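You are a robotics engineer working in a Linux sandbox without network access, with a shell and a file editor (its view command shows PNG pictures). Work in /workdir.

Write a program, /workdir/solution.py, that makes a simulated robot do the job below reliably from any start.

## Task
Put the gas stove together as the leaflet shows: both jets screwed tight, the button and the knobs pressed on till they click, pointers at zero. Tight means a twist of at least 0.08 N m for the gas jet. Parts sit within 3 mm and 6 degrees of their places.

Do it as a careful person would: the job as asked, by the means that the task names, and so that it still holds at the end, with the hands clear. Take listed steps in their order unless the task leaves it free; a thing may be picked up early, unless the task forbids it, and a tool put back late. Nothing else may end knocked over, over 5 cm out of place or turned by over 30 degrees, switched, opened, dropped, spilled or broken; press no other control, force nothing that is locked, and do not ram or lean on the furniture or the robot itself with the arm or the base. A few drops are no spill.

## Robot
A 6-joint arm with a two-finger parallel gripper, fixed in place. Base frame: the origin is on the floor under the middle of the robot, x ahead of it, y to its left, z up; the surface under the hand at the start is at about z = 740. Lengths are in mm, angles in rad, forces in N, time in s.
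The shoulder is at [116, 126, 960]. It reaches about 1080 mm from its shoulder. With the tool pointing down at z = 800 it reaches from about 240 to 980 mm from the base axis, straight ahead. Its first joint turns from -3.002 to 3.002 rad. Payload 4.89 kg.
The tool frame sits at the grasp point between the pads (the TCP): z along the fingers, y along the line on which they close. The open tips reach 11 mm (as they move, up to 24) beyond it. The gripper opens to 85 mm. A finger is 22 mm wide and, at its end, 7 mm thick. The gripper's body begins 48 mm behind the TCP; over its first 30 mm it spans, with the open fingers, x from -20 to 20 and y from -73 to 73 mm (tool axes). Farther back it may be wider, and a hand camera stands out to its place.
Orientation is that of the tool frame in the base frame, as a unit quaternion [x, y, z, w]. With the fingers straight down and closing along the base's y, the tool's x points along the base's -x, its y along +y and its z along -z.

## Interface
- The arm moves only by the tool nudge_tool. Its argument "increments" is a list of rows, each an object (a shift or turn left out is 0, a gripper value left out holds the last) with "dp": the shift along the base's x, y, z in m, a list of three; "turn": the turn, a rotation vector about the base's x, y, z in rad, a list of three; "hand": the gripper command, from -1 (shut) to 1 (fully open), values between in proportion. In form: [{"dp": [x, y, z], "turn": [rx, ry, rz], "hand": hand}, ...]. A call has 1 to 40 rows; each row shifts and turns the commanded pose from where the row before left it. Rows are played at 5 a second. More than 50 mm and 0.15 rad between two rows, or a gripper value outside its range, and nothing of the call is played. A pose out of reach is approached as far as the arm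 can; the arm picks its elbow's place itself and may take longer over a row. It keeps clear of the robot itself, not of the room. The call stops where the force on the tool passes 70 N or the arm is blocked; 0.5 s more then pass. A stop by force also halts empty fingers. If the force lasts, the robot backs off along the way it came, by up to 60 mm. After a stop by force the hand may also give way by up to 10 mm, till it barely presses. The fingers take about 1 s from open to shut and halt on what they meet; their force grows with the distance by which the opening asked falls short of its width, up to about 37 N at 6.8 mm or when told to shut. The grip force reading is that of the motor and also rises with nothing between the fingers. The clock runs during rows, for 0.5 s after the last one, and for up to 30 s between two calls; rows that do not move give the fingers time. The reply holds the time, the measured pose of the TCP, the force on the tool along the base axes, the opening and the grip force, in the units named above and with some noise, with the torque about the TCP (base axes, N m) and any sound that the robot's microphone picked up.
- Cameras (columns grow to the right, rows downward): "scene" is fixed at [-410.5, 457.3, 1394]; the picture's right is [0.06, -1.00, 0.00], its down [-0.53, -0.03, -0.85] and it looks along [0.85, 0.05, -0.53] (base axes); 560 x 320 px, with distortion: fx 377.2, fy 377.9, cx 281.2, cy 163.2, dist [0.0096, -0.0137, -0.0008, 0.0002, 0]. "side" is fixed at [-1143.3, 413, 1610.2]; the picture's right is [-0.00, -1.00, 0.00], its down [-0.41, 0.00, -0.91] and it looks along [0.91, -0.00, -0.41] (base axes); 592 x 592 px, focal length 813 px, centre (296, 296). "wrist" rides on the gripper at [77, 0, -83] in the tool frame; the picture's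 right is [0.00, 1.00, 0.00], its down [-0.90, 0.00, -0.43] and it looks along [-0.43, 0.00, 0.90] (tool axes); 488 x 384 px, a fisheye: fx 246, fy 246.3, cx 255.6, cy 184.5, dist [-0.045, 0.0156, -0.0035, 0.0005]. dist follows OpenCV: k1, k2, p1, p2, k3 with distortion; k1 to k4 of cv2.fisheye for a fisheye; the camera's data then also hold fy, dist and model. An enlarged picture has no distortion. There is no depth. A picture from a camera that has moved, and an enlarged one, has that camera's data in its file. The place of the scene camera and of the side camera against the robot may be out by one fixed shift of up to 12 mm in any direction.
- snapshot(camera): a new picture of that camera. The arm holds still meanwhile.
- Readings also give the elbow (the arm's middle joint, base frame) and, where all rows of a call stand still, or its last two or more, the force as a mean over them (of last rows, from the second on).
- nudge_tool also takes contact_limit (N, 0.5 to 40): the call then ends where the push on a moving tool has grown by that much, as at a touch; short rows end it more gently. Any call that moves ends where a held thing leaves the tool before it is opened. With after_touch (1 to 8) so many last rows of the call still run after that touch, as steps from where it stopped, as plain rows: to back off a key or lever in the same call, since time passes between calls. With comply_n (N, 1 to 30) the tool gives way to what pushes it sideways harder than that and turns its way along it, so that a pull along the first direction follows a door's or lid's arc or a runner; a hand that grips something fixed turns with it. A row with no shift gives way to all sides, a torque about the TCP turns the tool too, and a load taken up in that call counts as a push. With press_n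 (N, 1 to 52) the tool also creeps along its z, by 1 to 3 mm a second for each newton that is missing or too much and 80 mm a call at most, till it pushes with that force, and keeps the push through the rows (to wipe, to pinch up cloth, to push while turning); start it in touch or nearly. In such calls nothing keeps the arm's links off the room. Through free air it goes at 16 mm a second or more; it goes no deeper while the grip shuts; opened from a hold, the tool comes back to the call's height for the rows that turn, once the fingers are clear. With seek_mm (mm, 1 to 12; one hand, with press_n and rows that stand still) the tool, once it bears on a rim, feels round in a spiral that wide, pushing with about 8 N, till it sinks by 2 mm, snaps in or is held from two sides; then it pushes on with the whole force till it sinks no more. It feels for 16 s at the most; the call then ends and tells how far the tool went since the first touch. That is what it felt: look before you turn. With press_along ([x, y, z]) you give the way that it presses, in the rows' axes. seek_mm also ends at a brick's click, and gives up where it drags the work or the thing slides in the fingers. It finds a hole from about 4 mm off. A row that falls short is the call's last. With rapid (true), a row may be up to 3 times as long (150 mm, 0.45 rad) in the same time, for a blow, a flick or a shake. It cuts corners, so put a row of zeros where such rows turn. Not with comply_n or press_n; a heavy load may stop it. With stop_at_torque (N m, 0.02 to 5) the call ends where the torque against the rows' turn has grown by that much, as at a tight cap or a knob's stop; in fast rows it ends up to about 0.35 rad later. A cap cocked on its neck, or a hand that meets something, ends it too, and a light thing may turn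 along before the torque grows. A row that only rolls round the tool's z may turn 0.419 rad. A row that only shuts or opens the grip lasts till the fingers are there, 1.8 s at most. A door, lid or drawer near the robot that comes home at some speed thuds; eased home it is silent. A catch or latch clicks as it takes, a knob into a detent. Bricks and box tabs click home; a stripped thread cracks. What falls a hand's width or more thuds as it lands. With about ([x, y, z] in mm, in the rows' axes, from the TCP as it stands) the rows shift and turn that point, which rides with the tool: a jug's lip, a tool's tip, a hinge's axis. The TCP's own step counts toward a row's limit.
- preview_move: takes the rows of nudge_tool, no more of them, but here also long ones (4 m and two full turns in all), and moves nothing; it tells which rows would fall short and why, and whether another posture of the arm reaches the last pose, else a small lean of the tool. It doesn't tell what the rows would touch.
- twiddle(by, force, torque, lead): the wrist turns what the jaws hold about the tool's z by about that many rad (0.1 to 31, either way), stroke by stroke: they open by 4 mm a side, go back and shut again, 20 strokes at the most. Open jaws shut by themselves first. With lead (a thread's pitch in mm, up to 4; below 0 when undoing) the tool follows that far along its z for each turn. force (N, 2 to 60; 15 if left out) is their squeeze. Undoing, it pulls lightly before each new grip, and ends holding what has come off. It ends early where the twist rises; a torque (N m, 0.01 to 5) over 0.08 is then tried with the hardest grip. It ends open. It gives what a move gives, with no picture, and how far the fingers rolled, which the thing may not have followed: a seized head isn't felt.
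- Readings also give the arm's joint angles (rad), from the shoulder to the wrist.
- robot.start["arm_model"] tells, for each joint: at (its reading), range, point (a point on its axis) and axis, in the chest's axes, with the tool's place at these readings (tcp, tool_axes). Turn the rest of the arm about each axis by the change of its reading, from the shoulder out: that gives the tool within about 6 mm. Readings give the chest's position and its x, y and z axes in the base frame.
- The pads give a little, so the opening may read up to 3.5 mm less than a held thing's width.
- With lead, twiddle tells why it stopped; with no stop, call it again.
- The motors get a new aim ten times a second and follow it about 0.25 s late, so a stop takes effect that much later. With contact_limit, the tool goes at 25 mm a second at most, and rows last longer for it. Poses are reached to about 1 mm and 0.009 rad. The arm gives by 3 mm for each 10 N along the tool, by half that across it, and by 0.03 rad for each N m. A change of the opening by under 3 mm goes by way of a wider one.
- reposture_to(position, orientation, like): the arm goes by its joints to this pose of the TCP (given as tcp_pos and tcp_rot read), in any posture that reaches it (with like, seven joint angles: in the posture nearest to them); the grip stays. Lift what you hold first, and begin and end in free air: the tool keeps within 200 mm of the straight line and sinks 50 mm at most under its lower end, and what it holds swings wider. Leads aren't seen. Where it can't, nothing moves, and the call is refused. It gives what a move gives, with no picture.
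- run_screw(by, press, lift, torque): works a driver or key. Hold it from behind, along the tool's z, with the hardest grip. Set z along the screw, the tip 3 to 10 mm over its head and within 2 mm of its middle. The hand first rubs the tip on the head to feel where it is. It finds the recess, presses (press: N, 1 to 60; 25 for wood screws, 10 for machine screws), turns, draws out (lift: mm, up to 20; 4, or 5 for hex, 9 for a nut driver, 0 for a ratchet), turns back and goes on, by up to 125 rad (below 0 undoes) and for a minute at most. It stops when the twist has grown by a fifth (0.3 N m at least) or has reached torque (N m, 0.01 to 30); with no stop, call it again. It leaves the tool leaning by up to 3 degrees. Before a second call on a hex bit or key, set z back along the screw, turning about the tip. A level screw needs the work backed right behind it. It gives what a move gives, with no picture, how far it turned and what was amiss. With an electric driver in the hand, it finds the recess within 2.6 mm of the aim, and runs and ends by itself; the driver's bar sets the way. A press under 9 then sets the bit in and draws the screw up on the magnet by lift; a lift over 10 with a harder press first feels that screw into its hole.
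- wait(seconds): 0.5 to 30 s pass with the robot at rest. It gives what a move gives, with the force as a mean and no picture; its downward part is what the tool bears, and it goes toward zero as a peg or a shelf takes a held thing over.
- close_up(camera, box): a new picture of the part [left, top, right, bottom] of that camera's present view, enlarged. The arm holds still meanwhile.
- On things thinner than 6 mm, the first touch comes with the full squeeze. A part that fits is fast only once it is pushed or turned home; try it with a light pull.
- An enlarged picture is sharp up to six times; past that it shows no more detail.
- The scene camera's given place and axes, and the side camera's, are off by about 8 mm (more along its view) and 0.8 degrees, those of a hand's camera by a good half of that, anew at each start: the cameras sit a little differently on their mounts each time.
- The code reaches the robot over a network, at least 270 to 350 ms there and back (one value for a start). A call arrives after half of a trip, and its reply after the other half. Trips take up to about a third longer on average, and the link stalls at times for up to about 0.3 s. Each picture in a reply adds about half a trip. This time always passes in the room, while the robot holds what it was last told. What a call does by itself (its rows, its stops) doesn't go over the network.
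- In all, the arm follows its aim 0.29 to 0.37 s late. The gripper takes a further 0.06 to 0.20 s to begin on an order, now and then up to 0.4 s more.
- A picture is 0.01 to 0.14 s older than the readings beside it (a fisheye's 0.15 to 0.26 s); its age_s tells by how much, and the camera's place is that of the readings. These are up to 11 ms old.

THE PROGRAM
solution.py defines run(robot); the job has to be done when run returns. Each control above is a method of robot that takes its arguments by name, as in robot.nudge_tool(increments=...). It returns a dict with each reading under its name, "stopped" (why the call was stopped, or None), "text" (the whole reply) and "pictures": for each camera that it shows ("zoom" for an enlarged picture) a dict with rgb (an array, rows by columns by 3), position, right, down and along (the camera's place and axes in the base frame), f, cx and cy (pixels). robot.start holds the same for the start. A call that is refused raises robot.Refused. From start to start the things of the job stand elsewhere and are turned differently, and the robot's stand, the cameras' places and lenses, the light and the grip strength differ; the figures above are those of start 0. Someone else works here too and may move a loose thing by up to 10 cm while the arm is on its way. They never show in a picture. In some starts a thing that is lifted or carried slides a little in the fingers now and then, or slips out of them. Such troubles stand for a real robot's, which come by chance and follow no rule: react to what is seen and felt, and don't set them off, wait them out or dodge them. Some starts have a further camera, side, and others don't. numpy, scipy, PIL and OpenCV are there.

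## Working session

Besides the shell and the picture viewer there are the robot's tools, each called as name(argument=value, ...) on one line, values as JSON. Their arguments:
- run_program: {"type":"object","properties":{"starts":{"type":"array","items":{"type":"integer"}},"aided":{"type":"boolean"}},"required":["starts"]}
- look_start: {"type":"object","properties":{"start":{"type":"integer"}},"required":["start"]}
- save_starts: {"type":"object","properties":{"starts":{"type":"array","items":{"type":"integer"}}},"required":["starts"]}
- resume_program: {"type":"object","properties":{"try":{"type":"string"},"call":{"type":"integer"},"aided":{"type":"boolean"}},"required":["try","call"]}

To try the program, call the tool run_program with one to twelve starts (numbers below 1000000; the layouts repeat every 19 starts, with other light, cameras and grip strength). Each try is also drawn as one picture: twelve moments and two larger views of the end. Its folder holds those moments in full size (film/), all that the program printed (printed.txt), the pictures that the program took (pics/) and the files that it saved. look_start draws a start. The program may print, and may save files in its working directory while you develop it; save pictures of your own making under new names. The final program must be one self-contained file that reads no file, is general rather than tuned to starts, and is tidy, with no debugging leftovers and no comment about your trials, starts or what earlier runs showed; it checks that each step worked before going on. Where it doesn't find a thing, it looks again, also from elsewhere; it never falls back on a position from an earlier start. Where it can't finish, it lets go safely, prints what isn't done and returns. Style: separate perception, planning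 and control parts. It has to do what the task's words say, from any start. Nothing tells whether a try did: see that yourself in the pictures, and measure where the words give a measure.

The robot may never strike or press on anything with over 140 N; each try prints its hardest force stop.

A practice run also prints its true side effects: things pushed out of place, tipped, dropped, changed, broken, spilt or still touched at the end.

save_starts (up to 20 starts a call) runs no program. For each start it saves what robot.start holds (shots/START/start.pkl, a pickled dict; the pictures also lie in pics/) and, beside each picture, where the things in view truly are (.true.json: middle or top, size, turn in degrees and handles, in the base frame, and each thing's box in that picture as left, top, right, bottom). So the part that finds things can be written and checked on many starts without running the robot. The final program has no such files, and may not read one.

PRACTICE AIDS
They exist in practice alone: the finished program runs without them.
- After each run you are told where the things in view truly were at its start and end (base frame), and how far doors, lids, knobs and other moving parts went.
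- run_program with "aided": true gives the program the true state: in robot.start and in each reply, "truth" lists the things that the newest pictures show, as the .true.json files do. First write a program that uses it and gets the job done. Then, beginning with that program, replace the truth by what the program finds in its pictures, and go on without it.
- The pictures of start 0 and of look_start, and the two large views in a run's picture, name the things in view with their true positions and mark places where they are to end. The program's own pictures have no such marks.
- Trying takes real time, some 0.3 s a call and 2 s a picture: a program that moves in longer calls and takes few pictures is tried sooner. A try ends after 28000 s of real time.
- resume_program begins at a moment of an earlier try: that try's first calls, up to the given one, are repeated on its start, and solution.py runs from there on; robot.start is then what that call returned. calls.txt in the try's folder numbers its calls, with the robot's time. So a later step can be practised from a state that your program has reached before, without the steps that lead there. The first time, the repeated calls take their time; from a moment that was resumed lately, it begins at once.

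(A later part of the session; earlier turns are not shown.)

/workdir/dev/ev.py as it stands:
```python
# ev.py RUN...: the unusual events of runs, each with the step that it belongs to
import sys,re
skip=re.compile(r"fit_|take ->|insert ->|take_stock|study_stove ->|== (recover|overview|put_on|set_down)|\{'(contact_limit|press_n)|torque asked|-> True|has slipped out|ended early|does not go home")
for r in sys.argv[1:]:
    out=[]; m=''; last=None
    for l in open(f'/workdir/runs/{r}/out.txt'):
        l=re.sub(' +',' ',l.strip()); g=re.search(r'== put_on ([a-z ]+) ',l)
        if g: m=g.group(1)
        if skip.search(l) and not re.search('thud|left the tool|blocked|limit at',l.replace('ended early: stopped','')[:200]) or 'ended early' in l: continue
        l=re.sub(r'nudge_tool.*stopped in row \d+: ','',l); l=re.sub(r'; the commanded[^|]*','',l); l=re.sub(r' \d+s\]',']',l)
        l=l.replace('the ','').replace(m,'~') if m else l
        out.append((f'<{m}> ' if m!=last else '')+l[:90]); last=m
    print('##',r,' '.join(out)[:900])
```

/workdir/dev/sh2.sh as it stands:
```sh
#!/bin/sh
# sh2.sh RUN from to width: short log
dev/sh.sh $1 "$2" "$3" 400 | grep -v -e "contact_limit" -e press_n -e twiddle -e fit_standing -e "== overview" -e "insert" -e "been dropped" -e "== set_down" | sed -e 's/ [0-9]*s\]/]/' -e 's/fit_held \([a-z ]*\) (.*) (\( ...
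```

```bash
cd /workdir; python3 dev/ev.py 031_start25 031_start26 031_start27 031_start28 031_start29 031_start31 031_start54; grep -n "put_on lower" runs/031_start30/out.txt | head -3; cat dev/sh3.sh; awk '/put_on lower/{f=1} f' runs/031_start30/out.txt | cut -c1-190 | sed 's/  */ /g' | head -130
```

```text
## 031_start25 <upper pan bar> [316] seat -> False over 23.7 [324] seat -> False over 24.6 [338] fallen ~ near [587, -163, 816] -> [585, -165, 787] t0 q0.62 no truth 21s [354] seat -> False over 13.5 <knob> [454] stove is put together
## 031_start26 <upper pan bar> [298] seat -> False over 14.1 [306] seat -> False over 12.6 [323] fallen ~ near [126, 527, 815] -> [130, 482, 743] t90 q0.76 no truth 19s [330] fallen ~ near [130, 486, 803] -> [131, 482, 743] t90 q0.78 no truth 0s [354] fallen ~ near [211, 640, 816] -> [211, 639, 787] t0 q0.64 no truth 20s <knob> [464] stove is put together
## 031_start27 <knob> [385] stove is put together
## 031_start28 <knob> [364] fingers met something on their way to ~ [372] fingers did not shut on ~ [377] ~ is not where it was seen [420] stove is put together
## 031_start29 <small burner cap> [220] held thing left tool| [239] odd_spots -> [[1.05 406,-297] [0.12 715,383] [0.11 990,-245] [0.09 665,380] [0.05 66 [246] fallen ~ near [406, -297, 753] -> [407, -297, 747] t1 q0.83 no truth 5s [254] fallen ~ near [407, -297, 753] -> [407, -297, 746] t1 q0.81 no truth 4s [262] fallen ~ near [407, -297, 753] -> [407, -297, 746] t1 q0.80 no truth 4s <upper pan bar> [370] seat -> False over 13.7 [378] seat -> False over 9.9 [394] fallen ~ near [509, -51, 815] -> [507, -52, 787] t0 q0.65 no truth 0s <knob> [475] stove is put together
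## 031_start31 <knob> [438] stove is put together
## 031_start54 <lower pan bar> [254] ~ is not where it was seen [277] ~ is not where it was seen [295] odd_spots -> [[0.08 180,764] [0.06 416,191] [0.04 276,760] [0.04 109,700] [0.09 518, [302] fallen ~ near [853, 297, 818] -> [863, 299, 802] t164 q0.40 no truth 25s [308] fallen ~ near [833, 300, 818] -> [861, 296, 806] t164 q0.33 no truth 26s <upper pan bar> [378] ~ is not where it was seen [401] odd_spots -> [[0.12 839,292] [0.11 207,825] [0.09 149,748] [0.08 935,285] [0.05 384, [409] fallen ~ near [183, 796, 801] -> [172, 814, 793] t0 q0.54 no truth 20s [418] fallen ~ near [173, 813, 800] -> [172, 814, 793] t0 q0.61 no truth 27s [427] fallen ~ near [173, 813, 800] -> [172, 814, 793] t0 q0.60 no truth 24s [446] seat -> False over 14.8 <knob> [526] stove is put together
129:[287 809s] == put_on lower pan bar (-90.0 0.0 0.0 y45.0 t0.0)
138:[310 869s] == put_on lower pan bar (90.0 0.0 0.0 y45.0 t0.0)
165:[370 1057s] == put_on lower pan bar (90.0 0.0 0.0 y45.0 t0.0)
#!/bin/sh
# sh3.sh RUN from to width: bar-level log
dev/sh2.sh $1 "$2" "$3" 300 | grep -v -e fit_lean -e odd_spots -e "^\[[0-9]*\] seated" | sed -e 's/ near \[[^]]*\] ->//' -e 's/fallen [a-z ]*/F /' -e 's/, /,/g' -e 's/-> None//' -e 's/\.[0-9] / /g' -e 's/\.[0-9])/)/g' -e 's/ [0-9]*s$//' | cut -c1-${4:-90}
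[287 809s] == put_on lower pan bar (-90.0 0.0 0.0 y45.0 t0.0)
[289 816s] fit_standing lower pan bar [] (620.8 465.4 746.2 y-176.5 t0.0) 10 -> [(621.2 465.5 746.2 y-176.5 t0.0) 0.88] 
[293 828s] take -> None w 5.8 tool (621.1 466.1 881.2 y3.3 t0.3)
[299 841s] nudge_tool {'contact_limit': 3} z 902.3 F [-0.6, 0.5, -1.4] w 5.8 | stopped in row 9: the force on the tool changed by as much as was aske | 
[300 844s] nudge_tool {'press_n': 4, 'comply_n': 1} z 892.7 F [0.1, -0.5, -0.8] w 5.8 | | 
[300 844s] insert -> None feet [[-73.7, 1.1, 1.1], [74.2, 0.4, 1.3]]
[300 844s] seat -> True over 1.3
[310 869s] fit_seated lower pan bar [] (652.6 156.4 786.2 y-43.8 t0.0) -> [(652.8 156.9 785.8 y-44.0 t1.8) 0.65] 
[310 869s] is_home -> True 
[310 869s] == put_on lower pan bar (90.0 0.0 0.0 y45.0 t0.0)
[312 878s] fit_standing lower pan bar [] (648.3 -308.2 746.2 y5.2 t0.0) 10 -> [(648.6 -307.8 746.2 y5.2 t0.0) 0.88] 
[317 893s] take -> None w 6.1 tool (648.5 -308.0 881.5 y5.3 t0.3)
[318 896s] nudge_tool {} z 936.8 F [0.2, 0.5, -0.1] w 0.0 | stopped in row 9: the held thing left the tool; the commanded pose is | 
[318 896s] the part has slipped out of the fingers
[319 898s] == overview 
[343 935s] fit_standing lower pan bar [] (610.5 499.5 746.2 y6.0 t0.0) 12 -> [(618.4 498.9 746.2 y3.0 t0.0) 0.77] 
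[343 935s] fit_standing lower pan bar [] (654.1 -352.6 746.2 y6.0 t0.0) 12 -> [(653.4 -348.4 746.2 y5.3 t0.0) 0.64] 
[343 935s] fit_standing lower pan bar [] (720.4 486.8 746.2 y180.0 t0.0) 12 -> [(744.9 493.4 746.2 y-180.0 t0.0) 0.07] 
[343 935s] fit_standing lower pan bar [] (698.2 526.8 746.2 y72.0 t0.0) 12 -> [(697.9 525.4 746.2 y73.2 t0.0) 0.17] 
[343 935s] fit_standing lower pan bar [] (719.0 -309.6 746.2 y102.0 t0.0) 12 -> [(717.4 -283.2 746.2 y99.0 t0.0) 0.28] 
[343 935s] fit_standing lower pan bar [] (569.5 -322.2 746.2 y114.0 t0.0) 12 -> [(548.7 -303.0 746.2 y115.5 t0.0) 0.34] 
[343 935s] fit_standing lower pan bar [] (655.5 531.3 746.2 y117.0 t0.0) 12 -> [(651.2 561.5 746.2 y121.3 t0.0) 0.36] 
[343 935s] fit_standing lower pan bar [] (713.5 -286.0 746.2 y99.0 t0.0) 12 -> [(725.1 -290.8 746.2 y94.0 t0.0) 0.32] 
[343 935s] fit_standing lower pan bar [] (996.7 -543.0 746.2 y126.0 t0.0) 12 -> [(1016.8 -564.2 746.2 y122.5 t0.0) 0.58] 
[343 935s] fit_standing lower pan bar [] (555.4 -302.5 746.2 y117.0 t0.0) 12 -> [(546.9 -299.9 746.2 y115.0 t0.0) 0.32] 
[343 935s] fit_standing lower pan bar [] (666.9 -330.1 746.2 y24.0 t0.0) 12 -> [(650.7 -325.5 746.2 y17.9 t0.0) 0.61] 
[343 935s] fit_standing lower pan bar [] (682.9 470.9 746.2 y81.0 t0.0) 12 -> [(674.7 442.2 746.2 y79.8 t0.0) 0.07] 
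[343 935s] fit_standing lower pan bar [] (721.6 -363.6 746.2 y96.0 t0.0) 12 -> [(735.0 -366.7 746.2 y97.7 t0.0) 0.24] 
[343 935s] fit_standing lower pan bar [] (593.1 -316.7 746.2 y78.0 t0.0) 12 -> [(594.5 -285.1 746.2 y81.0 t0.0) 0.20] 
[343 935s] fit_standing lower pan bar [] (568.6 525.3 746.2 y81.0 t0.0) 12 -> [(569.3 557.5 746.2 y76.5 t0.0) 0.11] 
[343 935s] fit_standing lower pan bar [] (613.6 -368.8 746.2 y144.0 t0.0) 12 -> [(636.2 -388.2 746.2 y147.0 t0.0) 0.14] 
[343 935s] take_stock -> None 5 parts, strays []
[343 935s] odd_spots -> [[0.10 608,444] [0.10 679,-334] [0.08 767,-297] [0.06 595,-287] [0.04 656,131] [0.04 662,-48] [0.03 694,42] [0.03 739,-107]] 
[352 968s] fallen lower pan bar near [651, -244, 803] -> [628, -267, 790] t92 q0.32 no truth 23s
[361 1014s] fallen lower pan bar near [649, -308, 818] -> [650, -326, 809] t25 q0.75 no truth 22s
[370 1057s] fallen lower pan bar near [650, -325, 819] -> [650, -326, 810] t25 q0.74 no truth 0s
[370 1057s] == put_on lower pan bar (90.0 0.0 0.0 y45.0 t0.0)
[379 1081s] fallen lower pan bar near [650, -325, 819] -> [650, -326, 810] t25 q0.73 no truth 0s
[391 1114s] take -> None w 5.9 tool (614.6 -372.2 901.8 y-178.6 t30.1)
[391 1114s] == set_down 
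[393 1127s] nudge_tool {'contact_limit': 3} z 850.9 F [-0.6, 0.2, -1.8] w 5.9 | stopped in row 28: the force on the tool changed by as much as was ask | 
[395 1138s] nudge_tool {'contact_limit': 2} z 851.9 F [-1.1, -0.7, -1.3] w 5.9 | stopped in row 40: the force on the tool changed by as much as was ask | 
[396 1140s] nudge_tool {'contact_limit': 3} z 850.7 F [0.9, -0.1, -1.5] w 5.9 | stopped in row 5: the force on the tool changed by as much as was aske | 
[405 1162s] fallen lower pan bar near [528, -26, 814] -> [485, -28, 743] t90 q0.75 no truth 18s
[412 1198s] fallen lower pan bar near [489, -27, 804] -> [485, -28, 743] t90 q0.76 no truth 0s
[418 1223s] nudge_tool {'contact_limit': 5} z 766.2 F [-0.1, -0.3, -0.3] w 24.3 | stopped in row 8: the force on the tool changed by as much as was aske | 
[421 1228s] take -> None w 12.3 tool (467.9 -98.8 807.3 y1.3 t25.7)
[421 1228s] == set_down 
[423 1238s] nudge_tool {'contact_limit': 3} z 848.1 F [-0.8, -1.1, -0.8] w 12.3 | stopped in row 10: the force on the tool changed by as much as was ask | 
[426 1252s] nudge_tool {'contact_limit': 3} z 849.0 F [0.6, -1.1, 0.1] w 12.3 | stopped in row 4: the force on the tool changed by as much as was aske | 
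[434 1275s] fallen lower pan bar near [637, -112, 816] -> [620, -150, 817] t90 q0.28 no truth 20s
[434 1275s] the lower pan bar is not where it was seen
[434 1275s] == overview 
[452 1325s] fit_standing lower pan bar [] (613.5 499.8 746.2 y-177.0 t0.0) 12 -> [(618.4 498.9 746.2 y-177.0 t0.0) 0.79] 
[452 1325s] fit_standing lower pan bar [] (653.2 -343.6 746.2 y-177.0 t0.0) 12 -> [(651.6 -345.5 746.2 y-175.0 t0.0) 0.89] 
[452 1325s] fit_standing lower pan bar [] (698.5 523.8 746.2 y72.0 t0.0) 12 -> [(693.2 519.1 746.2 y77.3 t0.0) 0.13] 
[452 1325s] fit_standing lower pan bar [] (710.5 494.9 746.2 y174.0 t0.0) 12 -> [(740.9 494.7 746.2 y180.0 t0.0) 0.05] 
[452 1325s] fit_standing lower pan bar [] (737.1 -280.6 746.2 y66.0 t0.0) 12 -> [(747.4 -264.2 746.2 y67.5 t0.0) 0.43] 
[452 1325s] fit_standing lower pan bar [] (996.7 -543.0 746.2 y126.0 t0.0) 12 -> [(1018.3 -563.6 746.2 y126.5 t0.0) 0.58] 
[452 1325s] fit_standing lower pan bar [] (655.8 528.4 746.2 y117.0 t0.0) 12 -> [(651.2 560.4 746.2 y121.0 t0.0) 0.36] 
[452 1325s] fit_standing lower pan bar [] (557.6 -323.4 746.2 y147.0 t0.0) 12 -> [(524.3 -311.4 746.2 y143.5 t0.0) 0.30] 
[452 1325s] fit_standing lower pan bar [] (662.9 -321.5 746.2 y6.0 t0.0) 12 -> [(660.2 -327.6 746.2 y4.9 t0.0) 0.48] 
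[452 1325s] fit_standing lower pan bar [] (719.6 -372.9 746.2 y93.0 t0.0) 12 -> [(728.8 -352.9 746.2 y90.1 t0.0) 0.16] 
[452 1325s] fit_standing lower pan bar [] (709.6 -277.4 746.2 y102.0 t0.0) 12 -> [(724.6 -287.5 746.2 y97.6 t0.0) 0.19] 
[452 1325s] fit_standing lower pan bar [] (537.8 -307.4 746.2 y141.0 t0.0) 12 -> [(522.1 -309.3 746.2 y144.5 t0.0) 0.28] 
[452 1325s] fit_standing lower pan bar [] (610.3 -366.2 746.2 y141.0 t0.0) 12 -> [(629.6 -382.3 746.2 y144.8 t0.0) 0.18] 
[452 1325s] fit_standing lower pan bar [] (682.9 470.9 746.2 y81.0 t0.0) 12 -> [(676.0 440.4 746.2 y77.3 t0.0) 0.05] 
[452 1325s] fit_standing lower pan bar [] (574.2 -366.9 746.2 y66.0 t0.0) 12 -> [(552.0 -392.0 746.2 y62.4 t0.0) -0.01] 
[452 1325s] fit_standing lower pan bar [] (565.6 525.0 746.2 y81.0 t0.0) 12 -> [(569.8 557.6 746.2 y76.2 t0.0) 0.13] 
[452 1325s] take_stock -> None 6 parts, strays [lower pan bar@(1018.3 -563.6 746.2 y126.5 t0.0)]
[453 1335s] nudge_tool {} z 1109.8 F [-5.6, 1.4, 0.4] w 84.9 | stopped in row 20: the force on the tool passed its limit at 70 N (the | 
[453 1335s] a move ended early: stopped in row 20: the force on the tool passed its limit at 70 N (the readings are from after the stop); the commanded pose is now the measured one
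[454 1337s] == put_on lower pan bar (90.0 0.0 0.0 y45.0 t0.0)
[457 1348s] fit_standing upper pan bar [] (652.0 -347.9 746.2 y-174.8 t0.0) 10 -> [(651.9 -345.3 746.2 y-174.9 t0.0) 0.88] 
[459 1356s] fit_standing upper pan bar [] (618.6 505.4 746.2 y-176.6 t0.0) 10 -> [(618.8 505.6 746.2 y-176.6 t0.0) 0.73] 
[459 1356s] == overview 
[481 1392s] fit_standing lower pan bar [] (607.5 499.2 746.2 y6.0 t0.0) 12 -> [(618.5 498.9 746.2 y3.1 t0.0) 0.78] 
[481 1392s] fit_standing lower pan bar [] (650.2 -343.9 746.2 y-177.0 t0.0) 12 -> [(651.5 -345.7 746.2 y-175.1 t0.0) 0.89] 
[481 1392s] fit_standing lower pan bar [] (707.6 494.6 746.2 y174.0 t0.0) 12 -> [(678.0 499.0 746.2 y172.9 t0.0) 0.03] 
[481 1392s] fit_standing lower pan bar [] (698.5 523.8 746.2 y72.0 t0.0) 12 -> [(694.1 523.4 746.2 y77.2 t0.0) 0.14] 
[481 1392s] fit_standing lower pan bar [] (996.7 -543.0 746.2 y126.0 t0.0) 12 -> [(1017.0 -564.3 746.2 y122.1 t0.0) 0.59] 
[481 1392s] fit_standing lower pan bar [] (737.1 -280.6 746.2 y66.0 t0.0) 12 -> [(747.2 -264.7 746.2 y67.5 t0.0) 0.43] 
[481 1392s] fit_standing lower pan bar [] (652.5 531.0 746.2 y117.0 t0.0) 12 -> [(650.9 558.8 746.2 y120.9 t0.0) 0.34] 
[481 1392s] fit_standing lower pan bar [] (530.3 488.1 746.2 y9.0 t0.0) 12 -> [(562.4 481.4 746.2 y8.1 t0.0) 0.23] 
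[481 1392s] fit_standing lower pan bar [] (577.0 -336.5 746.2 y144.0 t0.0) 12 -> [(594.0 -357.6 746.2 y145.2 t0.0) 0.13] 
[481 1392s] fit_standing lower pan bar [] (660.0 -321.8 746.2 y6.0 t0.0) 12 -> [(659.7 -328.1 746.2 y5.0 t0.0) 0.48] 
[481 1392s] fit_standing lower pan bar [] (554.3 -320.7 746.2 y147.0 t0.0) 12 -> [(522.8 -310.9 746.2 y144.7 t0.0) 0.29] 
[481 1392s] fit_standing lower pan bar [] (674.9 518.3 746.2 y27.0 t0.0) 12 -> [(671.2 516.0 746.2 y23.5 t0.0) 0.14] 
[481 1392s] fit_standing lower pan bar [] (719.6 -372.9 746.2 y93.0 t0.0) 12 -> [(728.9 -353.6 746.2 y90.3 t0.0) 0.16] 
[481 1392s] fit_standing lower pan bar [] (1062.5 -421.6 746.2 y99.0 t0.0) 12 -> [(1079.0 -449.3 746.2 y95.0 t0.0) 0.00] 
[481 1392s] fit_standing lower pan bar [] (607.3 -366.5 746.2 y138.0 t0.0) 12 -> [(627.4 -385.1 746.2 y142.2 t0.0) 0.16] 
[481 1392s] fit_standing lower pan bar [] (1070.8 -472.0 746.2 y99.0 t0.0) 12 -> [(1087.3 -499.8 746.2 y95.0 t0.0) 0.00] 
[481 1392s] fit_standing lower pan bar [] (709.6 -277.4 746.2 y102.0 t0.0) 12 -> [(708.4 -277.6 746.2 y104.6 t0.0) 0.18] 
[481 1392s] fit_standing lower pan bar [] (682.9 470.9 746.2 y81.0 t0.0) 12 -> [(674.1 441.6 746.2 y78.3 t0.0) 0.11] 
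[481 1392s] take_stock -> None 6 parts, strays [lower pan bar@(1017.0 -564.3 746.2 y122.1 t0.0)]
[482 1402s] nudge_tool {} z 1103.5 F [-11.1, 2.8, -1.5] w 84.4 | stopped in row 20: the force on the tool passed its limit at 70 N (the | 
[482 1402s] a move ended early: stopped in row 20: the force on the tool passed its limit at 70 N (the readings are from after the stop); the commanded pose is now the measured one
[483 1405s] == put_on lower pan bar (90.0 0.0 0.0 y45.0 t0.0)
[483 1405s] == overview 
[502 1436s] fit_standing lower pan bar [] (610.5 499.5 746.2 y6.0 t0.0) 12 -> [(618.3 498.8 746.2 y2.9 t0.0) 0.78] 
[502 1436s] fit_standing lower pan bar [] (647.2 -344.2 746.2 y-177.0 t0.0) 12 -> [(651.6 -345.6 746.2 y-175.0 t0.0) 0.89] 
[502 1436s] fit_standing lower pan bar [] (698.5 523.8 746.2 y72.0 t0.0) 12 -> [(694.1 523.4 746.2 y77.4 t0.0) 0.15] 
[502 1436s] fit_standing lower pan bar [] (707.6 494.6 746.2 y174.0 t0.0) 12 -> [(678.0 498.9 746.2 y172.8 t0.0) 0.03] 
[502 1436s] fit_standing lower pan bar [] (996.7 -543.0 746.2 y126.0 t0.0) 12 -> [(1018.8 -564.1 746.2 y125.9 t0.0) 0.60] 
[502 1436s] fit_standing lower pan bar [] (737.1 -280.6 746.2 y63.0 t0.0) 12 -> [(748.1 -265.0 746.2 y66.9 t0.0) 0.43] 
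[502 1436s] fit_standing lower pan bar [] (655.8 528.4 746.2 y117.0 t0.0) 12 -> [(651.0 559.4 746.2 y120.9 t0.0) 0.34] 
[502 1436s] fit_standing lower pan bar [] (557.6 -323.4 746.2 y147.0 t0.0) 12 -> [(525.2 -310.9 746.2 y142.5 t0.0) 0.27] 
[502 1436s] fit_standing lower pan bar [] (660.0 -321.8 746.2 y6.0 t0.0) 12 -> [(659.6 -328.3 746.2 y4.9 t0.0) 0.48] 
[502 1436s] fit_standing lower pan bar [] (1067.8 -472.3 746.2 y96.0 t0.0) 12 -> [(1058.3 -503.9 746.2 y91.0 t0.0) 0.03] 
[502 1436s] fit_standing lower pan bar [] (1065.0 -445.4 746.2 y96.0 t0.0) 12 -> [(1080.0 -474.0 746.2 y92.0 t0.0) 0.00] 
[502 1436s] fit_standing lower pan bar [] (719.6 -372.9 746.2 y93.0 t0.0) 12 -> [(729.0 -353.2 746.2 y90.6 t0.0) 0.16] 
[502 1436s] fit_standing lower pan bar [] (565.6 525.0 746.2 y81.0 t0.0) 12 -> [(569.7 557.4 746.2 y76.2 t0.0) 0.12] 
[502 1436s] fit_standing lower pan bar [] (1062.2 -418.6 746.2 y99.0 t0.0) 12 -> [(1078.7 -446.4 746.2 y95.0 t0.0) 0.00] 
[502 1436s] fit_standing lower pan bar [] (709.6 -277.4 746.2 y102.0 t0.0) 12 -> [(705.6 -272.8 746.2 y102.0 t0.0) 0.19] 
[502 1436s] take_stock -> None 6 parts, strays [lower pan bar@(1018.8 -564.1 746.2 y125.9 t0.0)]
[503 1446s] nudge_tool {} z 1113.7 F [-917.3, 437.4, 160.7] w 85.7 | stopped in row 21: the force on the tool passed its limit at 181 N (th | 
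[503 1446s] a move ended early: stopped in row 21: the force on the tool passed its limit at 181 N (the readings are from after the stop); the commanded pose is now the measured one
[504 1449s] == put_on lower pan bar (90.0 0.0 0.0 y45.0 t0.0)
[504 1449s] == overview 
[528 1488s] fit_standing lower pan bar [] (1067.8 -472.3 746.2 y99.0 t0.0) 12 -> [(1084.3 -500.1 746.2 y95.0 t0.0) 0.00] 
[528 1488s] fit_standing lower pan bar [] (610.5 499.5 746.2 y6.0 t0.0) 12 -> [(618.4 499.0 746.2 y3.3 t0.0) 0.76] 
[528 1488s] fit_standing lower pan bar [] (1062.3 -448.7 746.2 y102.0 t0.0) 12 -> [(1080.3 -475.6 746.2 y98.0 t0.0) 0.00] 
[528 1488s] fit_standing lower pan bar [] (653.2 -343.6 746.2 y-177.0 t0.0) 12 -> [(651.5 -345.3 746.2 y-175.0 t0.0) 0.78] 
[528 1488s] fit_standing lower pan bar [] (698.5 523.8 746.2 y72.0 t0.0) 12 -> [(698.0 529.2 746.2 y73.6 t0.0) 0.21] 
[528 1488s] fit_standing lower pan bar [] (1070.6 -499.2 746.2 y99.0 t0.0) 12 -> [(1087.1 -526.9 746.2 y95.0 t0.0) 0.00] 
[528 1488s] fit_standing lower pan bar [] (1053.8 -425.5 746.2 y105.0 t0.0) 12 -> [(1073.2 -451.4 746.2 y101.0 t0.0) 0.00] 
[528 1488s] fit_standing lower pan bar [] (737.1 -280.6 746.2 y66.0 t0.0) 12 -> [(747.2 -264.8 746.2 y67.5 t0.0) 0.43] 
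[528 1488s] fit_standing lower pan bar [] (996.7 -543.0 746.2 y126.0 t0.0) 12 -> [(1018.7 -564.0 746.2 y126.5 t0.0) 0.63] 
[528 1488s] fit_standing lower pan bar [] (652.5 531.0 746.2 y117.0 t0.0) 12 -> [(650.9 559.5 746.2 y121.0 t0.0) 0.32] 
[528 1488s] fit_standing lower pan bar [] (1048.4 -401.9 746.2 y108.0 t0.0) 12 -> [(1069.0 -426.8 746.2 y104.0 t0.0) 0.00] 
```

```bash
cd /workdir; cat src/p6_ctrl.py; cat src/p5_plan.py
```

```text
# ======================================================================================
# Control
# ======================================================================================

TABLE_GUESS = 740
GIVE = 0.3          # mm that the arm gives along the tool for each N


class Setback(Exception):
    """A step did not work and may be tried again."""
    tries = 6


class Lost(Setback):
    """A part was not found anywhere."""
    tries = 2


class Arm:
    """Moves the arm. Rows build on the commanded pose, so that is kept as aim."""

    def __init__(self, robot):
        self.robot, self.reach = robot, Reach(robot.start)
        self.sounds = []
        self.read(robot.start)
        self.aim, self.opening = self.pose, OPEN

    def read(self, reply):
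        self.reply, self.width = reply, reply["width"]
        self.stop = reply.get("stopped") or ("out of reach" if "out of reach" in reply.get("text", "") else "")
        self.force = np.array(reply["wrist_force"], float)
        self.pose = shift(*reply["tcp_pos"])
        self.pose[:3, :3] = Rotation.from_quat(reply["tcp_rot"]).as_matrix()
        if reply.get("heard"):
            self.sounds.append(str(reply["heard"]))

    def has_heard_click(self):
        return any("snap" in sound or "click" in sound for sound in self.sounds)

    def play(self, poses, opening=None, **options):
        """Goes through the poses, one for each row. Tells whether all were played."""
        for first in range(0, len(poses), 40):
            batch = poses[first:first + 40]
            rows = [dict(dp=list((after - before)[:3, 3] / 1000), turn=list(rotvec(after @ inverse(before))))
                    for before, after in zip([self.aim, *batch], batch)]
            if opening is not None:
                self.opening = min(opening, OPEN)
                rows[0]["hand"] = self.opening / (OPEN / 2) - 1
            self.read(self.robot.nudge_tool(increments=rows, **options))
            if not self.stop and "press_n" not in options and np.linalg.norm((self.pose - batch[-1])[:3, 3]) > 20:
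                self.stop = "out of reach"
            self.aim = self.pose if self.stop else batch[-1]
            if "left the tool" in self.stop:
                raise Setback("the part has slipped out of the fingers")
            if self.stop:
                return False
        return True

    def stretch(self, start, goal, step):
        """Poses from start to goal that set off and arrive gently."""
        pose, length, angle = self.reach.between(start, goal)
        count = int(np.ceil(max(length / step, angle / 0.14) - 1e-3))
        if count == 0:
            return []
        speeds = np.minimum(np.minimum(np.arange(count + 2), np.arange(count + 2)[::-1]) + 0.5, 2)
        return [pose(share) for share in np.cumsum(speeds) / speeds.sum()]

    def move(self, *goals, step=47, opening=None, settle=False):
        """Moves through free air. Where the arm cannot follow, it goes back the way it came."""
        start = self.aim
        poses = [pose for a, b in zip([start, *goals], goals) for pose in self.stretch(a, b, step)]
        if not self.play(poses + [goals[-1]] * (3 if settle else 1), opening):
            reason = self.stop
            if "reach" in reason and poses:
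                reached = np.argmin([np.abs((pose - self.pose) * [300, 300, 300, 1]).sum() for pose in poses])
                back = [start, *poses][:max(1, reached)][::-1]
                self.play(self.stretch(self.aim, back[0], 20) + back)
            raise Setback("a move ended early: " + reason)
        if settle and np.linalg.norm((self.pose - self.aim)[:3, 3]) > 2:
            self.play([self.aim] * 2)

    def align(self):
        """Makes up for what the arm has missed of its aim. A part of each miss is chance, and is left."""
        goal = self.aim
        for allowed in (0.7, 1.3, 1.3):
            miss = inverse(goal) @ self.pose
            if np.linalg.norm(np.r_[miss[:3, 3], 80 * rotvec(miss)]) < allowed:
                return
            self.aim = self.reach.between(goal, self.pose)[0](0.7)
            self.play([goal] * 3)

    def feel(self, goal, limit, step):
        """Goes straight to the goal, or until something pushes back. Tells how much of the way is left."""
        pose, length, _ = self.reach.between(self.aim, goal)
        self.play([pose(share) for share in np.linspace(0, 1, 1 + int(np.ceil(length / step)))[1:]], contact_limit=limit)
        return np.linalg.norm((goal - self.aim)[:3, 3])

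    def press(self, force, poses=None, **options):
        """Pushes straight down, standing still or while going through the poses."""
        self.play(poses or [self.aim] * 7, press_n=force, press_along=[0, 0, -1], **options)
        self.aim = raised(self.pose, -GIVE * max(0, self.force[2]))

    def ease(self):
        """Takes the push off what the tool rests on."""
        if self.force[2] > 2:
            self.play([raised(self.aim, GIVE * (self.force[2] - 1))])

    def grip(self, opening):
        self.play([self.aim], opening)

    def twiddle(self, **options):
        self.read(self.robot.twiddle(**options))
        self.aim = self.pose


class Eye:
    """The hand's camera."""

    def __init__(self, robot, arm):
        self.robot, self.arm = robot, arm
        self.lens = robot.start["pictures"]["wrist"]
        self.mount = inverse(arm.pose) @ View(self.lens).pose
        self.error, self.bias, self.gains = np.eye(4), np.zeros(3), np.ones(3)

    def view(self, picture):
        return View(picture, self.error, self.bias, self.gains)

    def whole(self):
        return self.view(self.robot.snapshot(camera="wrist")["pictures"]["wrist"])

    def close(self, point, size):
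        """An enlarged picture of about size mm round that point."""
        lens = View(self.lens, inverse(View(self.lens).pose) @ self.arm.pose @ self.mount @ self.error)
        side = np.clip(lens.focal[0] * size / np.linalg.norm(point - lens.place), 82, 260)
        corner = np.clip(lens.project(point) - side / 2, 0, lens.size - side)
        box = [int(value) for value in (*corner, *corner + side)]
        return self.view(self.robot.close_up(camera="wrist", box=box)["pictures"]["zoom"])


# ======================================================================================
# Planning
# ======================================================================================

OPEN = 85
SPARE = 6           # gap between each open finger and the part
HOVER = 80          # height over a grip from which the part is looked at
RETREAT = 35        # how far the fingers are drawn back from a part that they let go
ROLL_LIMIT = 2.95
LEAN_LIMIT = 1.15
CAMERA = np.array([77, 0, -83])     # the hand's camera in the tool's frame


def raised(pose, height):
    return shift(z=height) @ pose


def tip_reach(opening):
    """How far the fingertips stand beyond the TCP."""
    return np.interp(opening, [0, 16, 30, 44, 58, 70, 85], [24, 24.2, 23.6, 22, 19.4, 16.4, 11.1])


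@lru_cache(maxsize=None)
def hand_balls(opening):
    """Balls (x, y, z, radius) that cover the hand in the tool's frame."""
    tip, half = tip_reach(opening), opening / 2
    finger = [(x, half + 6, tip - up, 7) for x in (-6, 6) for up in (7, 20)]
    finger += [(0, half + 17, tip - 45, 17), (0, half / 2 + 40, -55, 17), (0, half / 2 + 40, -82, 17),
               (0, 20, -70, 22)]
    body = [(0, 0, z, 41) for z in (-125, -175, -225, -265)] + [(-42, 0, -95, 20), (83, 0, -96, 21)]
    return np.array(finger + [(x, -y, z, radius) for x, y, z, radius in finger] + body)


def finger_ends(width):
    """Points on the ends of the fingers, from shut on that width to opened."""
    return np.array([(x, side * (width / 2 + out), tip_reach(width))
                     for x, side, out in product(np.linspace(-11, 11, 5), (-1, 1), np.linspace(0, 7 + SPARE, 3))])


def part_balls(kind, pose):
    """Balls on the edges of a part at that pose."""
    points = apply(pose, SOLIDS[kind].shape[::3 if kind in BARS else 8, :3])
    return np.c_[points, np.zeros(len(points))]


def fouls(kind, held, width):
    """Whether the hand would meet the part elsewhere than between its pads."""
    x, y, z = apply(held, SOLIDS[kind].shape[:, :3]).T
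    at_fingers = (abs(x) < 12) & (abs(y) > width / 2 + 2) & (abs(y) < width / 2 + SPARE + 10) & (z < tip_reach(width))
    return (at_fingers | ((abs(x) < 25) & (abs(y) < 75) & (z < -40))).any()


def is_at(kind, pose, home):
    """Whether a part at that pose sits in its home."""
    miss = inverse(home) @ pose
    if kind in BARS:    # it may lean aside in its sockets until the other bar crosses it
        feet = np.outer((-1, 1), (kind.half_length, 0, 0))
        return np.linalg.norm(apply(miss, feet) - feet, axis=1).max() < 4 and tilt_of(miss) < 0.14
    return np.linalg.norm(kind.middle(miss) - kind.height / 2 * UP) < 2.8 and tilt_of(miss) < 0.09


def grip_on(kind, yaw, along, across, lean):
    """The tool's pose in a part's frame."""
    tips = max(kind.tips, kind.floor + 11 * abs(np.sin(lean)))
    return turn(z=yaw) @ shift(along, across, tips) @ turn(x=-kind.cant * np.sign(across)) \
        @ DOWN @ turn(y=lean) @ shift(z=-tip_reach(kind.width))


def aimed(place, target, yaw, ahead=0.15):
    """The tool's pose with the camera at place that has target a little ahead of the fingers' direction."""
    sight = turn(z=yaw)[:3, :3] @ [np.sin(ahead), 0, -np.cos(ahead)]
    wanted = unit(target - place)
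    tilt = unit(np.cross(sight, wanted)) * np.arccos(np.clip(sight @ wanted, -1, 1))
    return shift(*place) @ turn(*tilt) @ turn(z=yaw) @ DOWN @ shift(*-CAMERA)


# spare: reach left over; fold: how much farther the elbow can shut; room: below 0 where the arm nears the robot's
# body or itself; swing and roll: the first and the last joint; balls cover the wrist.
Posture = namedtuple("Posture", "spare fold room swing roll balls")
Grasp = namedtuple("Grasp", "tool width")


class Reach:
    """The arm's kinematics, with the elbow up."""

    def __init__(self, start):
        model = start["arm_model"]
        points, axes = np.array(model["point"]) + start["chest position"], np.array(model["axis"])
        tcp = np.array(model["tcp"]) + start["chest position"]

        def off_axis(point, joint):
            return np.linalg.norm(np.cross(point - points[joint], axes[joint]))

        self.base = points[0]
        self.upper, self.lower = off_axis(points[3], 1), off_axis(points[4], 3)
        self.hand = off_axis(tcp, 5)
        wrist = tcp - self.hand * axes[6]
        self.aside, self.link = (wrist - self.base) @ axes[1], off_axis(wrist, 4)

    def solve(self, tool):
        along, ahead = tool[:3, 2], -tool[:3, 0]
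        wrist = tool[:3, 3] - self.hand * along
        x, y, _ = wrist - self.base
        swing = np.arctan2(y, x) - np.arcsin(min(1, self.aside / np.hypot(x, y)))
        left = np.array([-np.sin(swing), np.cos(swing), 0])
        link = unit(np.cross(along, left))
        joint = wrist - self.link * link
        span = np.linalg.norm(joint - self.aside * left - self.base)
        bend = np.arccos(min(1, (self.upper ** 2 + span ** 2 - self.lower ** 2) / (2 * self.upper * span)))
        lean_back = np.arcsin((joint - self.base)[2] / span) + bend - np.pi / 2
        room = min(np.interp(swing, [0.15, 0.45, 1.2, 1.75, 2.1], [0.5, 0.24, 0.22, 0.09, -0.06]) - lean_back,
                   (np.hypot(x, y) - np.interp(wrist[2], [1060, 1160], [285, 225])) / 400, (span - 175) / 400)
        return Posture(spare=self.upper + self.lower - span, fold=span - 175, room=room,
                       swing=swing, roll=np.arctan2(np.cross(link, ahead) @ along, link @ ahead),
                       balls=np.c_[joint - np.outer([-15, 65, 145], left), [52, 48, 57]])

    def yaw_for(self, point, roll):
        """The yaw of the tool that puts its last joint at roll over that point."""
        return self.solve(shift(*point) @ DOWN).swing - roll

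    def within(self, tool, spare=20):
        """The pose, moved towards or away from the base until the arm can hold it."""
        out = unit((tool[:3, 3] - self.base) * [1, 1, 0])
        for _ in range(60):
            posture = self.solve(tool)
            if posture.spare >= spare and posture.room >= 0:
                break
            tool = shift(*out * (5 if posture.room < 0 else -5)) @ tool
        return tool

    def between(self, start, goal):
        """A function from 0..1 to the poses on the way, and the way's length and angle."""
        yaws = [yaw_of(pose @ DOWN) for pose in (start, goal)]
        leans = [rotvec(pose @ DOWN @ turn(z=-yaw)) for pose, yaw in zip((start, goal), yaws)]
        first, last = self.solve(start), self.solve(goal)
        spin = wrap(last.swing - first.swing) - (last.roll - first.roll)
        spin += wrap(yaws[1] - yaws[0] - spin)
        way, tilt = goal[:3, 3] - start[:3, 3], leans[1] - leans[0]

        def pose(share):
            return shift(*start[:3, 3] + share * way) @ turn(*leans[0] + share * tilt) \
                @ turn(z=yaws[0] + share * spin) @ DOWN
        return pose, np.linalg.norm(way), abs(spin) + np.linalg.norm(tilt)


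def block(pose, half, radius, height):
    """An obstacle: an upright box with round corners whose top is that high over the pose."""
    return np.r_[pose[:2, 3], yaw_of(pose), half, radius, pose[2, 3] + height]


def part_blocks(part):
    if tilt_of(part.pose) < 0.09:
        return [block(part.pose, (part.kind.half_length, 0), part.kind.radius, part.kind.height)]
    return [block(shift(*ball[:3]), (0, 0), 4, 0) for ball in part_balls(part.kind, part.pose)]


def hollow_dish_blocks(pose):
    rim = [block(pose @ turn(z=np.pi * k / 8) @ shift(52.5), (2.5, 10), 0, DISH.height) for k in range(16)]
    return rim + [block(pose, (0, 0), DISH.radius, 3)]


def distances(blocks, points):
    """From each point to the nearest block."""
    x, y, yaw, half_x, half_y, radius, top = np.array(blocks).T
    dx, dy = points[..., :1] - x, points[..., 1:2] - y
    along = abs(dx * np.cos(yaw) + dy * np.sin(yaw)) - half_x
    across = abs(dy * np.cos(yaw) - dx * np.sin(yaw)) - half_y
    beside = np.hypot(np.maximum(along, 0), np.maximum(across, 0)) - radius
    beside += np.minimum(np.maximum(along, across), 0)
    above = points[..., 2:] - top
    outside = np.hypot(np.maximum(beside, 0), np.maximum(above, 0))
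    return (outside + np.minimum(np.maximum(beside, above), 0)).min(-1)


def cheapest(choices, further_cost):
    """Of costs and choices, the choice that is cheapest with its further cost; None if there is none."""
    least, best = np.inf, None
    for cost, choice in sorted(choices, key=lambda entry: entry[0])[:40]:
        if cost < least:
            cost += further_cost(choice)
            least, best = (cost, choice) if cost < least else (least, best)
    return best


@dataclass
class World:
    """What is known of the scene, and the choices that depend on it."""
    reach: Reach
    table: np.ndarray = None        # on the table under the stove, x away from the robot
< truncated lines 331-358 >
...eated:
            home = self.home(kind, place)
            blocks += hollow_dish_blocks(home) if kind is DISH else part_blocks(Part(kind, home))
        blocks += [block(self.stove @ at, (9.3, 6.3), 0, 12) for at in SOCKETS]
        blocks += [block(self.stove @ at, (0, 0), 11, 24) for at in (LEFT, RIGHT)]
        blocks += [block(self.stove @ at, (0, 0), 7, 16) for at in SPINDLES]
        blocks = [one for one in blocks if but is None or np.linalg.norm(one[:2] - but[:2, 3]) > 6]
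        blocks += [block(self.table, (2000, 2000), 0, 0), self.stove_block()]
        return blocks + self.racks + self.leaflet_blocks()

    def inside_rims(self, points, rims=slice(None)):
        return np.min([limit - points @ normal for normal, limit in self.rims[rims]] + [0 * points[..., 0] + 999], 0)

    def is_free(self, points):
        """Whether a loose part could stand at those points of the table."""
        free = (distances([self.stove_block()], points) > 4) & (self.inside_rims(points) > -20)
        if self.leaflet is not None:
            across, behind, _ = np.moveaxis(apply(inverse(self.leaflet[0]), points), -1, 0)
            free &= (behind < -4) | (abs(across) > self.leaflet[1] + 0.25 * behind)
        return free

    def is_vacant(self, points):
        return distances(self.blocks(), points) > 0

    def cover(self, level, kind):
        """The obstacles over that level that hide a part of that kind, or might be taken for it."""
        return [one for one in self.blocks() if one[-1] > level[2, 3] + 1
                and not (SOLIDS[kind].colour == "dark" and any(one is rack for rack in self.racks))]

    def odd_spots(self, views, kind, first, first_views):
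        """Marks and places where a part of that kind may have fallen since the world first was seen."""
        table = Plan(self.table @ shift(-50, 0, 8), (430, 700), 2)
        stove = Plan(self.stove @ STOVE_MIDDLE @ shift(z=8), STOVE_HALF - 4, 2)
        return [spot for plan, level in ((table, self.table), (stove, self.stove))
                for spot in find_odd_spots((views, self.cover(level, kind)), (first_views, first.cover(level, kind)),
                                           plan, self.inside_rims(plan.points()) > 3, kind)]

    def resting_places(self, kind, spot, reach):
        """Places near the spot where the middle of a fallen part could lie."""
        grain = grain_of(kind)
        around = lattice(reach, grain, *np.eye(3)[:2])
        around = around[np.linalg.norm(around, axis=1) <= reach] + spot * [1, 1, 0]
        blocks = [one for one in self.blocks() if distances([one], np.r_[spot[:2], 0]) < reach + kind.size]
        levels = self.table[2, 3] + np.arange(3, STOVE_HEIGHT + 110, grain)
        places = np.vstack([around + level * UP for level in levels])
        gaps = distances(blocks, places)
        places = places[(gaps < kind.size / 2 + 2) & (gaps > (-30 if kind in BARS else 0)) & (self.inside_rims(places) > -5)]
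        others = [*self.loose, *(Part(one, self.home(one, place)) for one, place in self.seated)]
        for other in others:
            if other.kind in BARS:
                places = places[np.linalg.norm(places - other.middle, axis=1) > 15]
        return places

    def landings(self, part, last):
        """Poses near which a part may have come down that was last held at that pose."""
        homes = [self.home(part.kind, place) for place in (LEFT, RIGHT)]
        leads = [(15, last)] + [(np.linalg.norm((pose - last)[:2, 3]), pose) for pose in (part.pose, *homes)]
        return [pose for gap, pose in sorted(leads, key=lambda lead: lead[0]) if gap < 150]

    def levelled(self, part):
        """The pose of a part that seems to stand upright, without its small errors."""
        x, y, z = part.middle - part.kind.height / 2 * UP
        z = next((level[2, 3] for level in (self.table, self.stove) if abs(level[2, 3] - z) < 2.5), z)
        return shift(x, y, z) @ turn(z=yaw_of(part.pose))

    def over(self, kind, home, held):
        """The tool's pose that holds a part over its home."""
        return self.reach.within(home @ shift(z=kind.lead + 30) @ inverse(held), 0)

    def balls(self, tool, opening, load=None):
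        balls = hand_balls(opening) if load is None else np.r_[hand_balls(opening), load]
        return np.r_[np.c_[apply(tool, balls[:, :3]), balls[:, 3]], self.reach.solve(tool).balls]

    def overhang(self, balls):
        """How near each ball comes to what may stand beyond the table's two ends."""
        return self.inside_rims(balls[:, :3], slice(0, 3, 2)) - balls[:, 3]

    def cost(self, tool, opening, blocks, lift):
        """How awkward it is to work at that pose and to rise by lift from it."""
        low, high = self.reach.solve(tool), self.reach.solve(raised(tool, lift))
        spare, roll = min(low.spare, high.spare), low.roll
        if spare < 8 or min(low.fold, high.room) < 0 or abs(roll) > ROLL_LIMIT or tilt_of(tool @ DOWN) > LEAN_LIMIT:
            return np.inf
        balls = self.balls(tool, opening)
        gaps = np.r_[distances(blocks, balls[:, :3]) - balls[:, 3], self.overhang(balls).min()]
        margins = np.r_[np.where(balls[:, 3] < 10, 8, 18), 18]
        return (np.maximum(0, margins - gaps) ** 2).sum() + 3 * max(0, 20 - spare) + roll ** 2

    def seating(self, kind, held, home, roll=None):
        """The cost and the turn about its axis with which the held part best goes to its home."""
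        blocks, choices = self.blocks(but=home), []
        for yaw in 2 * np.pi * np.arange(kind.stances) / kind.stances:
            tool = home @ turn(z=yaw) @ inverse(held)
            cost = self.cost(tool, kind.width + 2 * SPARE, blocks, kind.lead + 40)
            if roll is not None:
                cost += 30 * (self.reach.solve(tool).roll - roll) ** 2
            choices.append((cost, yaw))
        return min(choices)

    def hidden(self, point, radius, camera, blocks):
        """Whether something stands between a camera and what lies within radius of the point."""
        shares = np.linspace(0.1, 0.6, 6)
        return any(distances(blocks, point + np.outer(shares, camera - point)) < radius * (1 - shares))

    def lookout(self, target, distance, towards, tool):
        """A pose of the tool from which the camera sees the target from about that direction."""
        blocks, roll = self.blocks(but=shift(*target)), self.reach.solve(tool).roll
        sides = [slope * outward(np.array(k * np.pi / 6)) + UP for slope in (0.3, 0.6, 0.9) for k in range(12)]
        choices = []
        for side, twist in product([towards, UP, *sides], np.arange(-2.4, 2.5, 0.8)):
            place = target + distance * unit(side)
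            pose = aimed(place, target, self.reach.yaw_for(place, twist), 0.25)
            cost = self.cost(pose, OPEN, blocks, 0) + 200 * np.linalg.norm(unit(side) - unit(towards))
            cost += 60 * self.hidden(target, 8, place, blocks) + 30 * tilt_of(pose @ DOWN) + 4 * abs(twist - roll)
            choices.append((cost, pose))
        return self.reach.within(min(choices, key=lambda choice: choice[0])[1], 8)

    def grasp(self, part, home, tool):
        """The best grasp on a part that stands upright, or None if it is out of reach."""
        kind, blocks = part.kind, self.blocks(but=part.pose, without=part)
        roll, top = self.reach.solve(tool).roll, apply(part.pose, kind.height * UP)
        choices = []
        for (yaw, along, across), lean in product(kind.grips, np.arange(-6, 7) * 0.08):
            pose = part.pose @ grip_on(kind, yaw, along, across, lean)
            cost = self.cost(pose, kind.width + 2 * SPARE, blocks, 115 if kind in BARS else HOVER)
            if cost < np.inf:
                cost += (1500 if kind is JET else 400) * abs(lean) + abs(along) / 2 + 25 * (along > 0)
                cost += 60 * self.hidden(top, kind.radius, apply(raised(pose, HOVER), CAMERA), blocks)
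                cost += self.dislike(pose)
                choices.append((cost + 2 * abs(self.reach.solve(pose).roll - roll), pose))
        return cheapest([(cost, Grasp(pose, kind.width)) for cost, pose in choices],
                        lambda grasp: self.seating(kind, inverse(grasp.tool) @ part.pose, home)[0])

    def rescue(self, part):
        """The best grasp with which to stand a fallen part up, or None if it is out of reach."""
        kind, blocks = part.kind, self.blocks(without=part)
        offsets = np.array(list(product(np.arange(-9, 9.1, 1.5), [0], np.arange(1, 7))))
        bites = np.minimum(11 - abs(offsets[:, 0]), offsets[:, 2]) - 0.1 * abs(offsets[:, 0])
        choices = []
        for (frame, width), lean in product(SOLIDS[kind].holds, np.arange(-7, 8) * 0.15):
            hold = part.pose @ frame
            if abs(hold[2, 1]) > 0.7:
                continue
            hold[:3, 0] = unit(np.cross(UP, hold[:3, 1]))
            hold[:3, 2] = np.cross(hold[:3, 0], hold[:3, 1])
            pose = hold @ turn(y=lean) @ shift(z=-tip_reach(width))
            gaps = distances(blocks, apply(pose, finger_ends(width) + offsets[:, None])).min(1)
            worth = bites - 3 * np.maximum(0, (-1 if kind in BARS else 1) - gaps)
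            pose = pose @ shift(*offsets[worth.argmax()])
            held = inverse(pose) @ part.pose
            if not fouls(kind, held, width):
                last_lean = tilt_of(inverse(held) @ DOWN)
                cost = self.cost(pose, width + 2 * SPARE, blocks, 60) + 12 * (6 - worth.max()) ** 2
                cost += 80 * (tilt_of(pose @ DOWN) + last_lean) + 300 * max(0, last_lean - 0.8)
                choices.append((cost + self.dislike(pose), Grasp(pose, width)))
        return cheapest(choices, lambda grasp: self.standing(kind, inverse(grasp.tool) @ part.pose, grasp.width)[0])

    def dislike(self, tool):
        return 150 * sum(np.linalg.norm(rotvec(inverse(tool) @ old)) < 0.7 for old in self.failed)

    def standing(self, kind, held, width):
        """The cost and the tool's pose with which the held part is set on the table, as upright as can be."""
        blocks, grip, choices = self.blocks(), inverse(held), []
        for cost, pose in self.bar_rests() if kind in BARS else self.rests(kind, grip):
            part_low = apply(pose, SOLIDS[kind].shape[:, :3])[:, 2].min()
            low = min(part_low, apply(pose @ grip, finger_ends(width))[:, 2].min())
            tool = raised(pose @ grip, self.table[2, 3] - low)
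            cost += max(self.cost(shift(*way) @ tool, width + 2 * SPARE, blocks, 60)
                        for way in (0 * UP, self.off_the_wall(kind, pose)))
            choices.append((cost + 10 * (part_low - low) + self.dislike(tool), tool))
        return min(choices, key=lambda choice: choice[0])

    def rests(self, kind, grip):
        """Costs and poses on a free spot that leave a part tilted no more than the hand's lean calls for."""
        spot, lean, axis = self.free_spot(kind), tilt_of(grip @ DOWN), unit(np.cross(grip[:3, 2], -UP))
        return [(500 * (lean - limit), spot @ turn(z=yaw) @ turn(*(lean - limit) * axis))
                for limit in {min(lean, limit) for limit in (0.6, 0.75, 0.9, 1.05)} for yaw in np.arange(12) * np.pi / 6]

    def bar_rests(self):
        """Costs and poses of a bar that stands against the stove's front or ends, or else lies on a free spot."""
        foot, (length, depth) = self.stove @ STOVE_MIDDLE @ shift(z=-STOVE_HEIGHT), STOVE_HALF + 5
        sides = [turn(z=np.pi) @ shift(x, depth) for x in (-90, -45, 0, 45, 90)]
        sides += [turn(z=yaw) @ shift(0, length) for yaw in (-np.pi / 2, np.pi / 2)]
        others = [one for part in self.loose for one in part_blocks(part)] + self.racks + self.leaflet_blocks()
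        rests = []
        for side in sides:
            poses = [foot @ side @ turn(z=yaw) for yaw in (0, np.pi)]
            regrip = min(self.cost(pose @ grip_on(LOWER_BAR, 0, 0, 0, 0), 18, self.blocks(), 115) for pose in poses)
            room = distances(others, part_balls(LOWER_BAR, poses[0])[:, :3]).min(initial=99) if others else 99
            rests += [(regrip + 2 * max(0, 25 - room) ** 2, pose) for pose in poses if room > 6]
        spot = self.free_spot(LOWER_BAR)
        return rests + [(500, spot @ turn(z=yaw) @ turn(x=roll) @ shift(z=-LOWER_BAR.height / 2))
                        for yaw in np.arange(6) * np.pi / 3 for roll in (-np.pi / 2, np.pi / 2)]

    def off_the_wall(self, kind, pose):
        """The way from where a bar stands against the stove to where it can come down freely; zero for other rests."""
        if not (kind in BARS and Part(kind, pose).upright):
            return np.zeros(3)
        return 20 * pose[:3, 1] * np.sign(pose[:3, 1] @ (pose - self.table)[:3, 3])

    def free_spot(self, kind):
        """A roomy place on the table, in easy reach."""
        points = lattice(400, 20, *np.eye(3)[:2])
        points = apply(self.table, points[points[:, 0] < 30])
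        blocks = [one for one in self.blocks() if one[-1] > self.table[2, 3] + 1]
        room = np.minimum(distances(blocks, points), self.inside_rims(points) - 40)
        away = np.linalg.norm((points - self.reach.base)[:, :2], axis=1)
        return shift(*points[np.argmax(np.minimum(room, kind.size / 2 + 65) - abs(away - 520) / 10)])

    def is_clear(self, tool, opening, load=None, margin=15):
        balls = self.balls(tool, opening, load)
        return (distances(self.blocks(), balls[:, :3]) - balls[:, 3]).min() > margin

    def route(self, start, goal, opening, load=None):
        """Waypoints that lead over all obstacles: up, across and down."""
        def poses(a, b):
            pose, length, angle = self.reach.between(a, b)
            return [pose(share) for share in np.linspace(0, 1, int(2 + length / 20 + angle / 0.15))]

        def overhang(tool):
            return min(0, self.overhang(self.balls(tool, opening, load)).min() - 10)

        def inwards(pose):
            return shift(*120 * unit((self.table - pose)[:3, 3] * [1, 1, 0])) @ pose

        def round_the_robot(a, b, depth=3):
            tightest = min(poses(a, b), key=lambda pose: self.reach.solve(pose).room)
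            if depth == 0 or self.reach.solve(tightest).room > -0.02:
                return [b]
            via = self.reach.within(tightest, 8)
            return round_the_robot(a, via, depth - 1) + round_the_robot(via, b, depth - 1)

        for level in max(start[2, 3], goal[2, 3]) + np.arange(0, 300, 15):
            way = [self.reach.within(raised(pose, level - pose[2, 3]), 8) for pose in (start, goal)]
            if min(map(overhang, poses(*way))) < min(map(overhang, way)) - 3:
                way[1:1] = map(inwards, way)
            way[1:] = [pose for a, b in zip(way, way[1:]) for pose in round_the_robot(a, b)]
            if all(self.is_clear(pose, opening, load) for a, b in zip(way, way[1:]) for pose in poses(a, b)):
                break
        return way + [goal]
```

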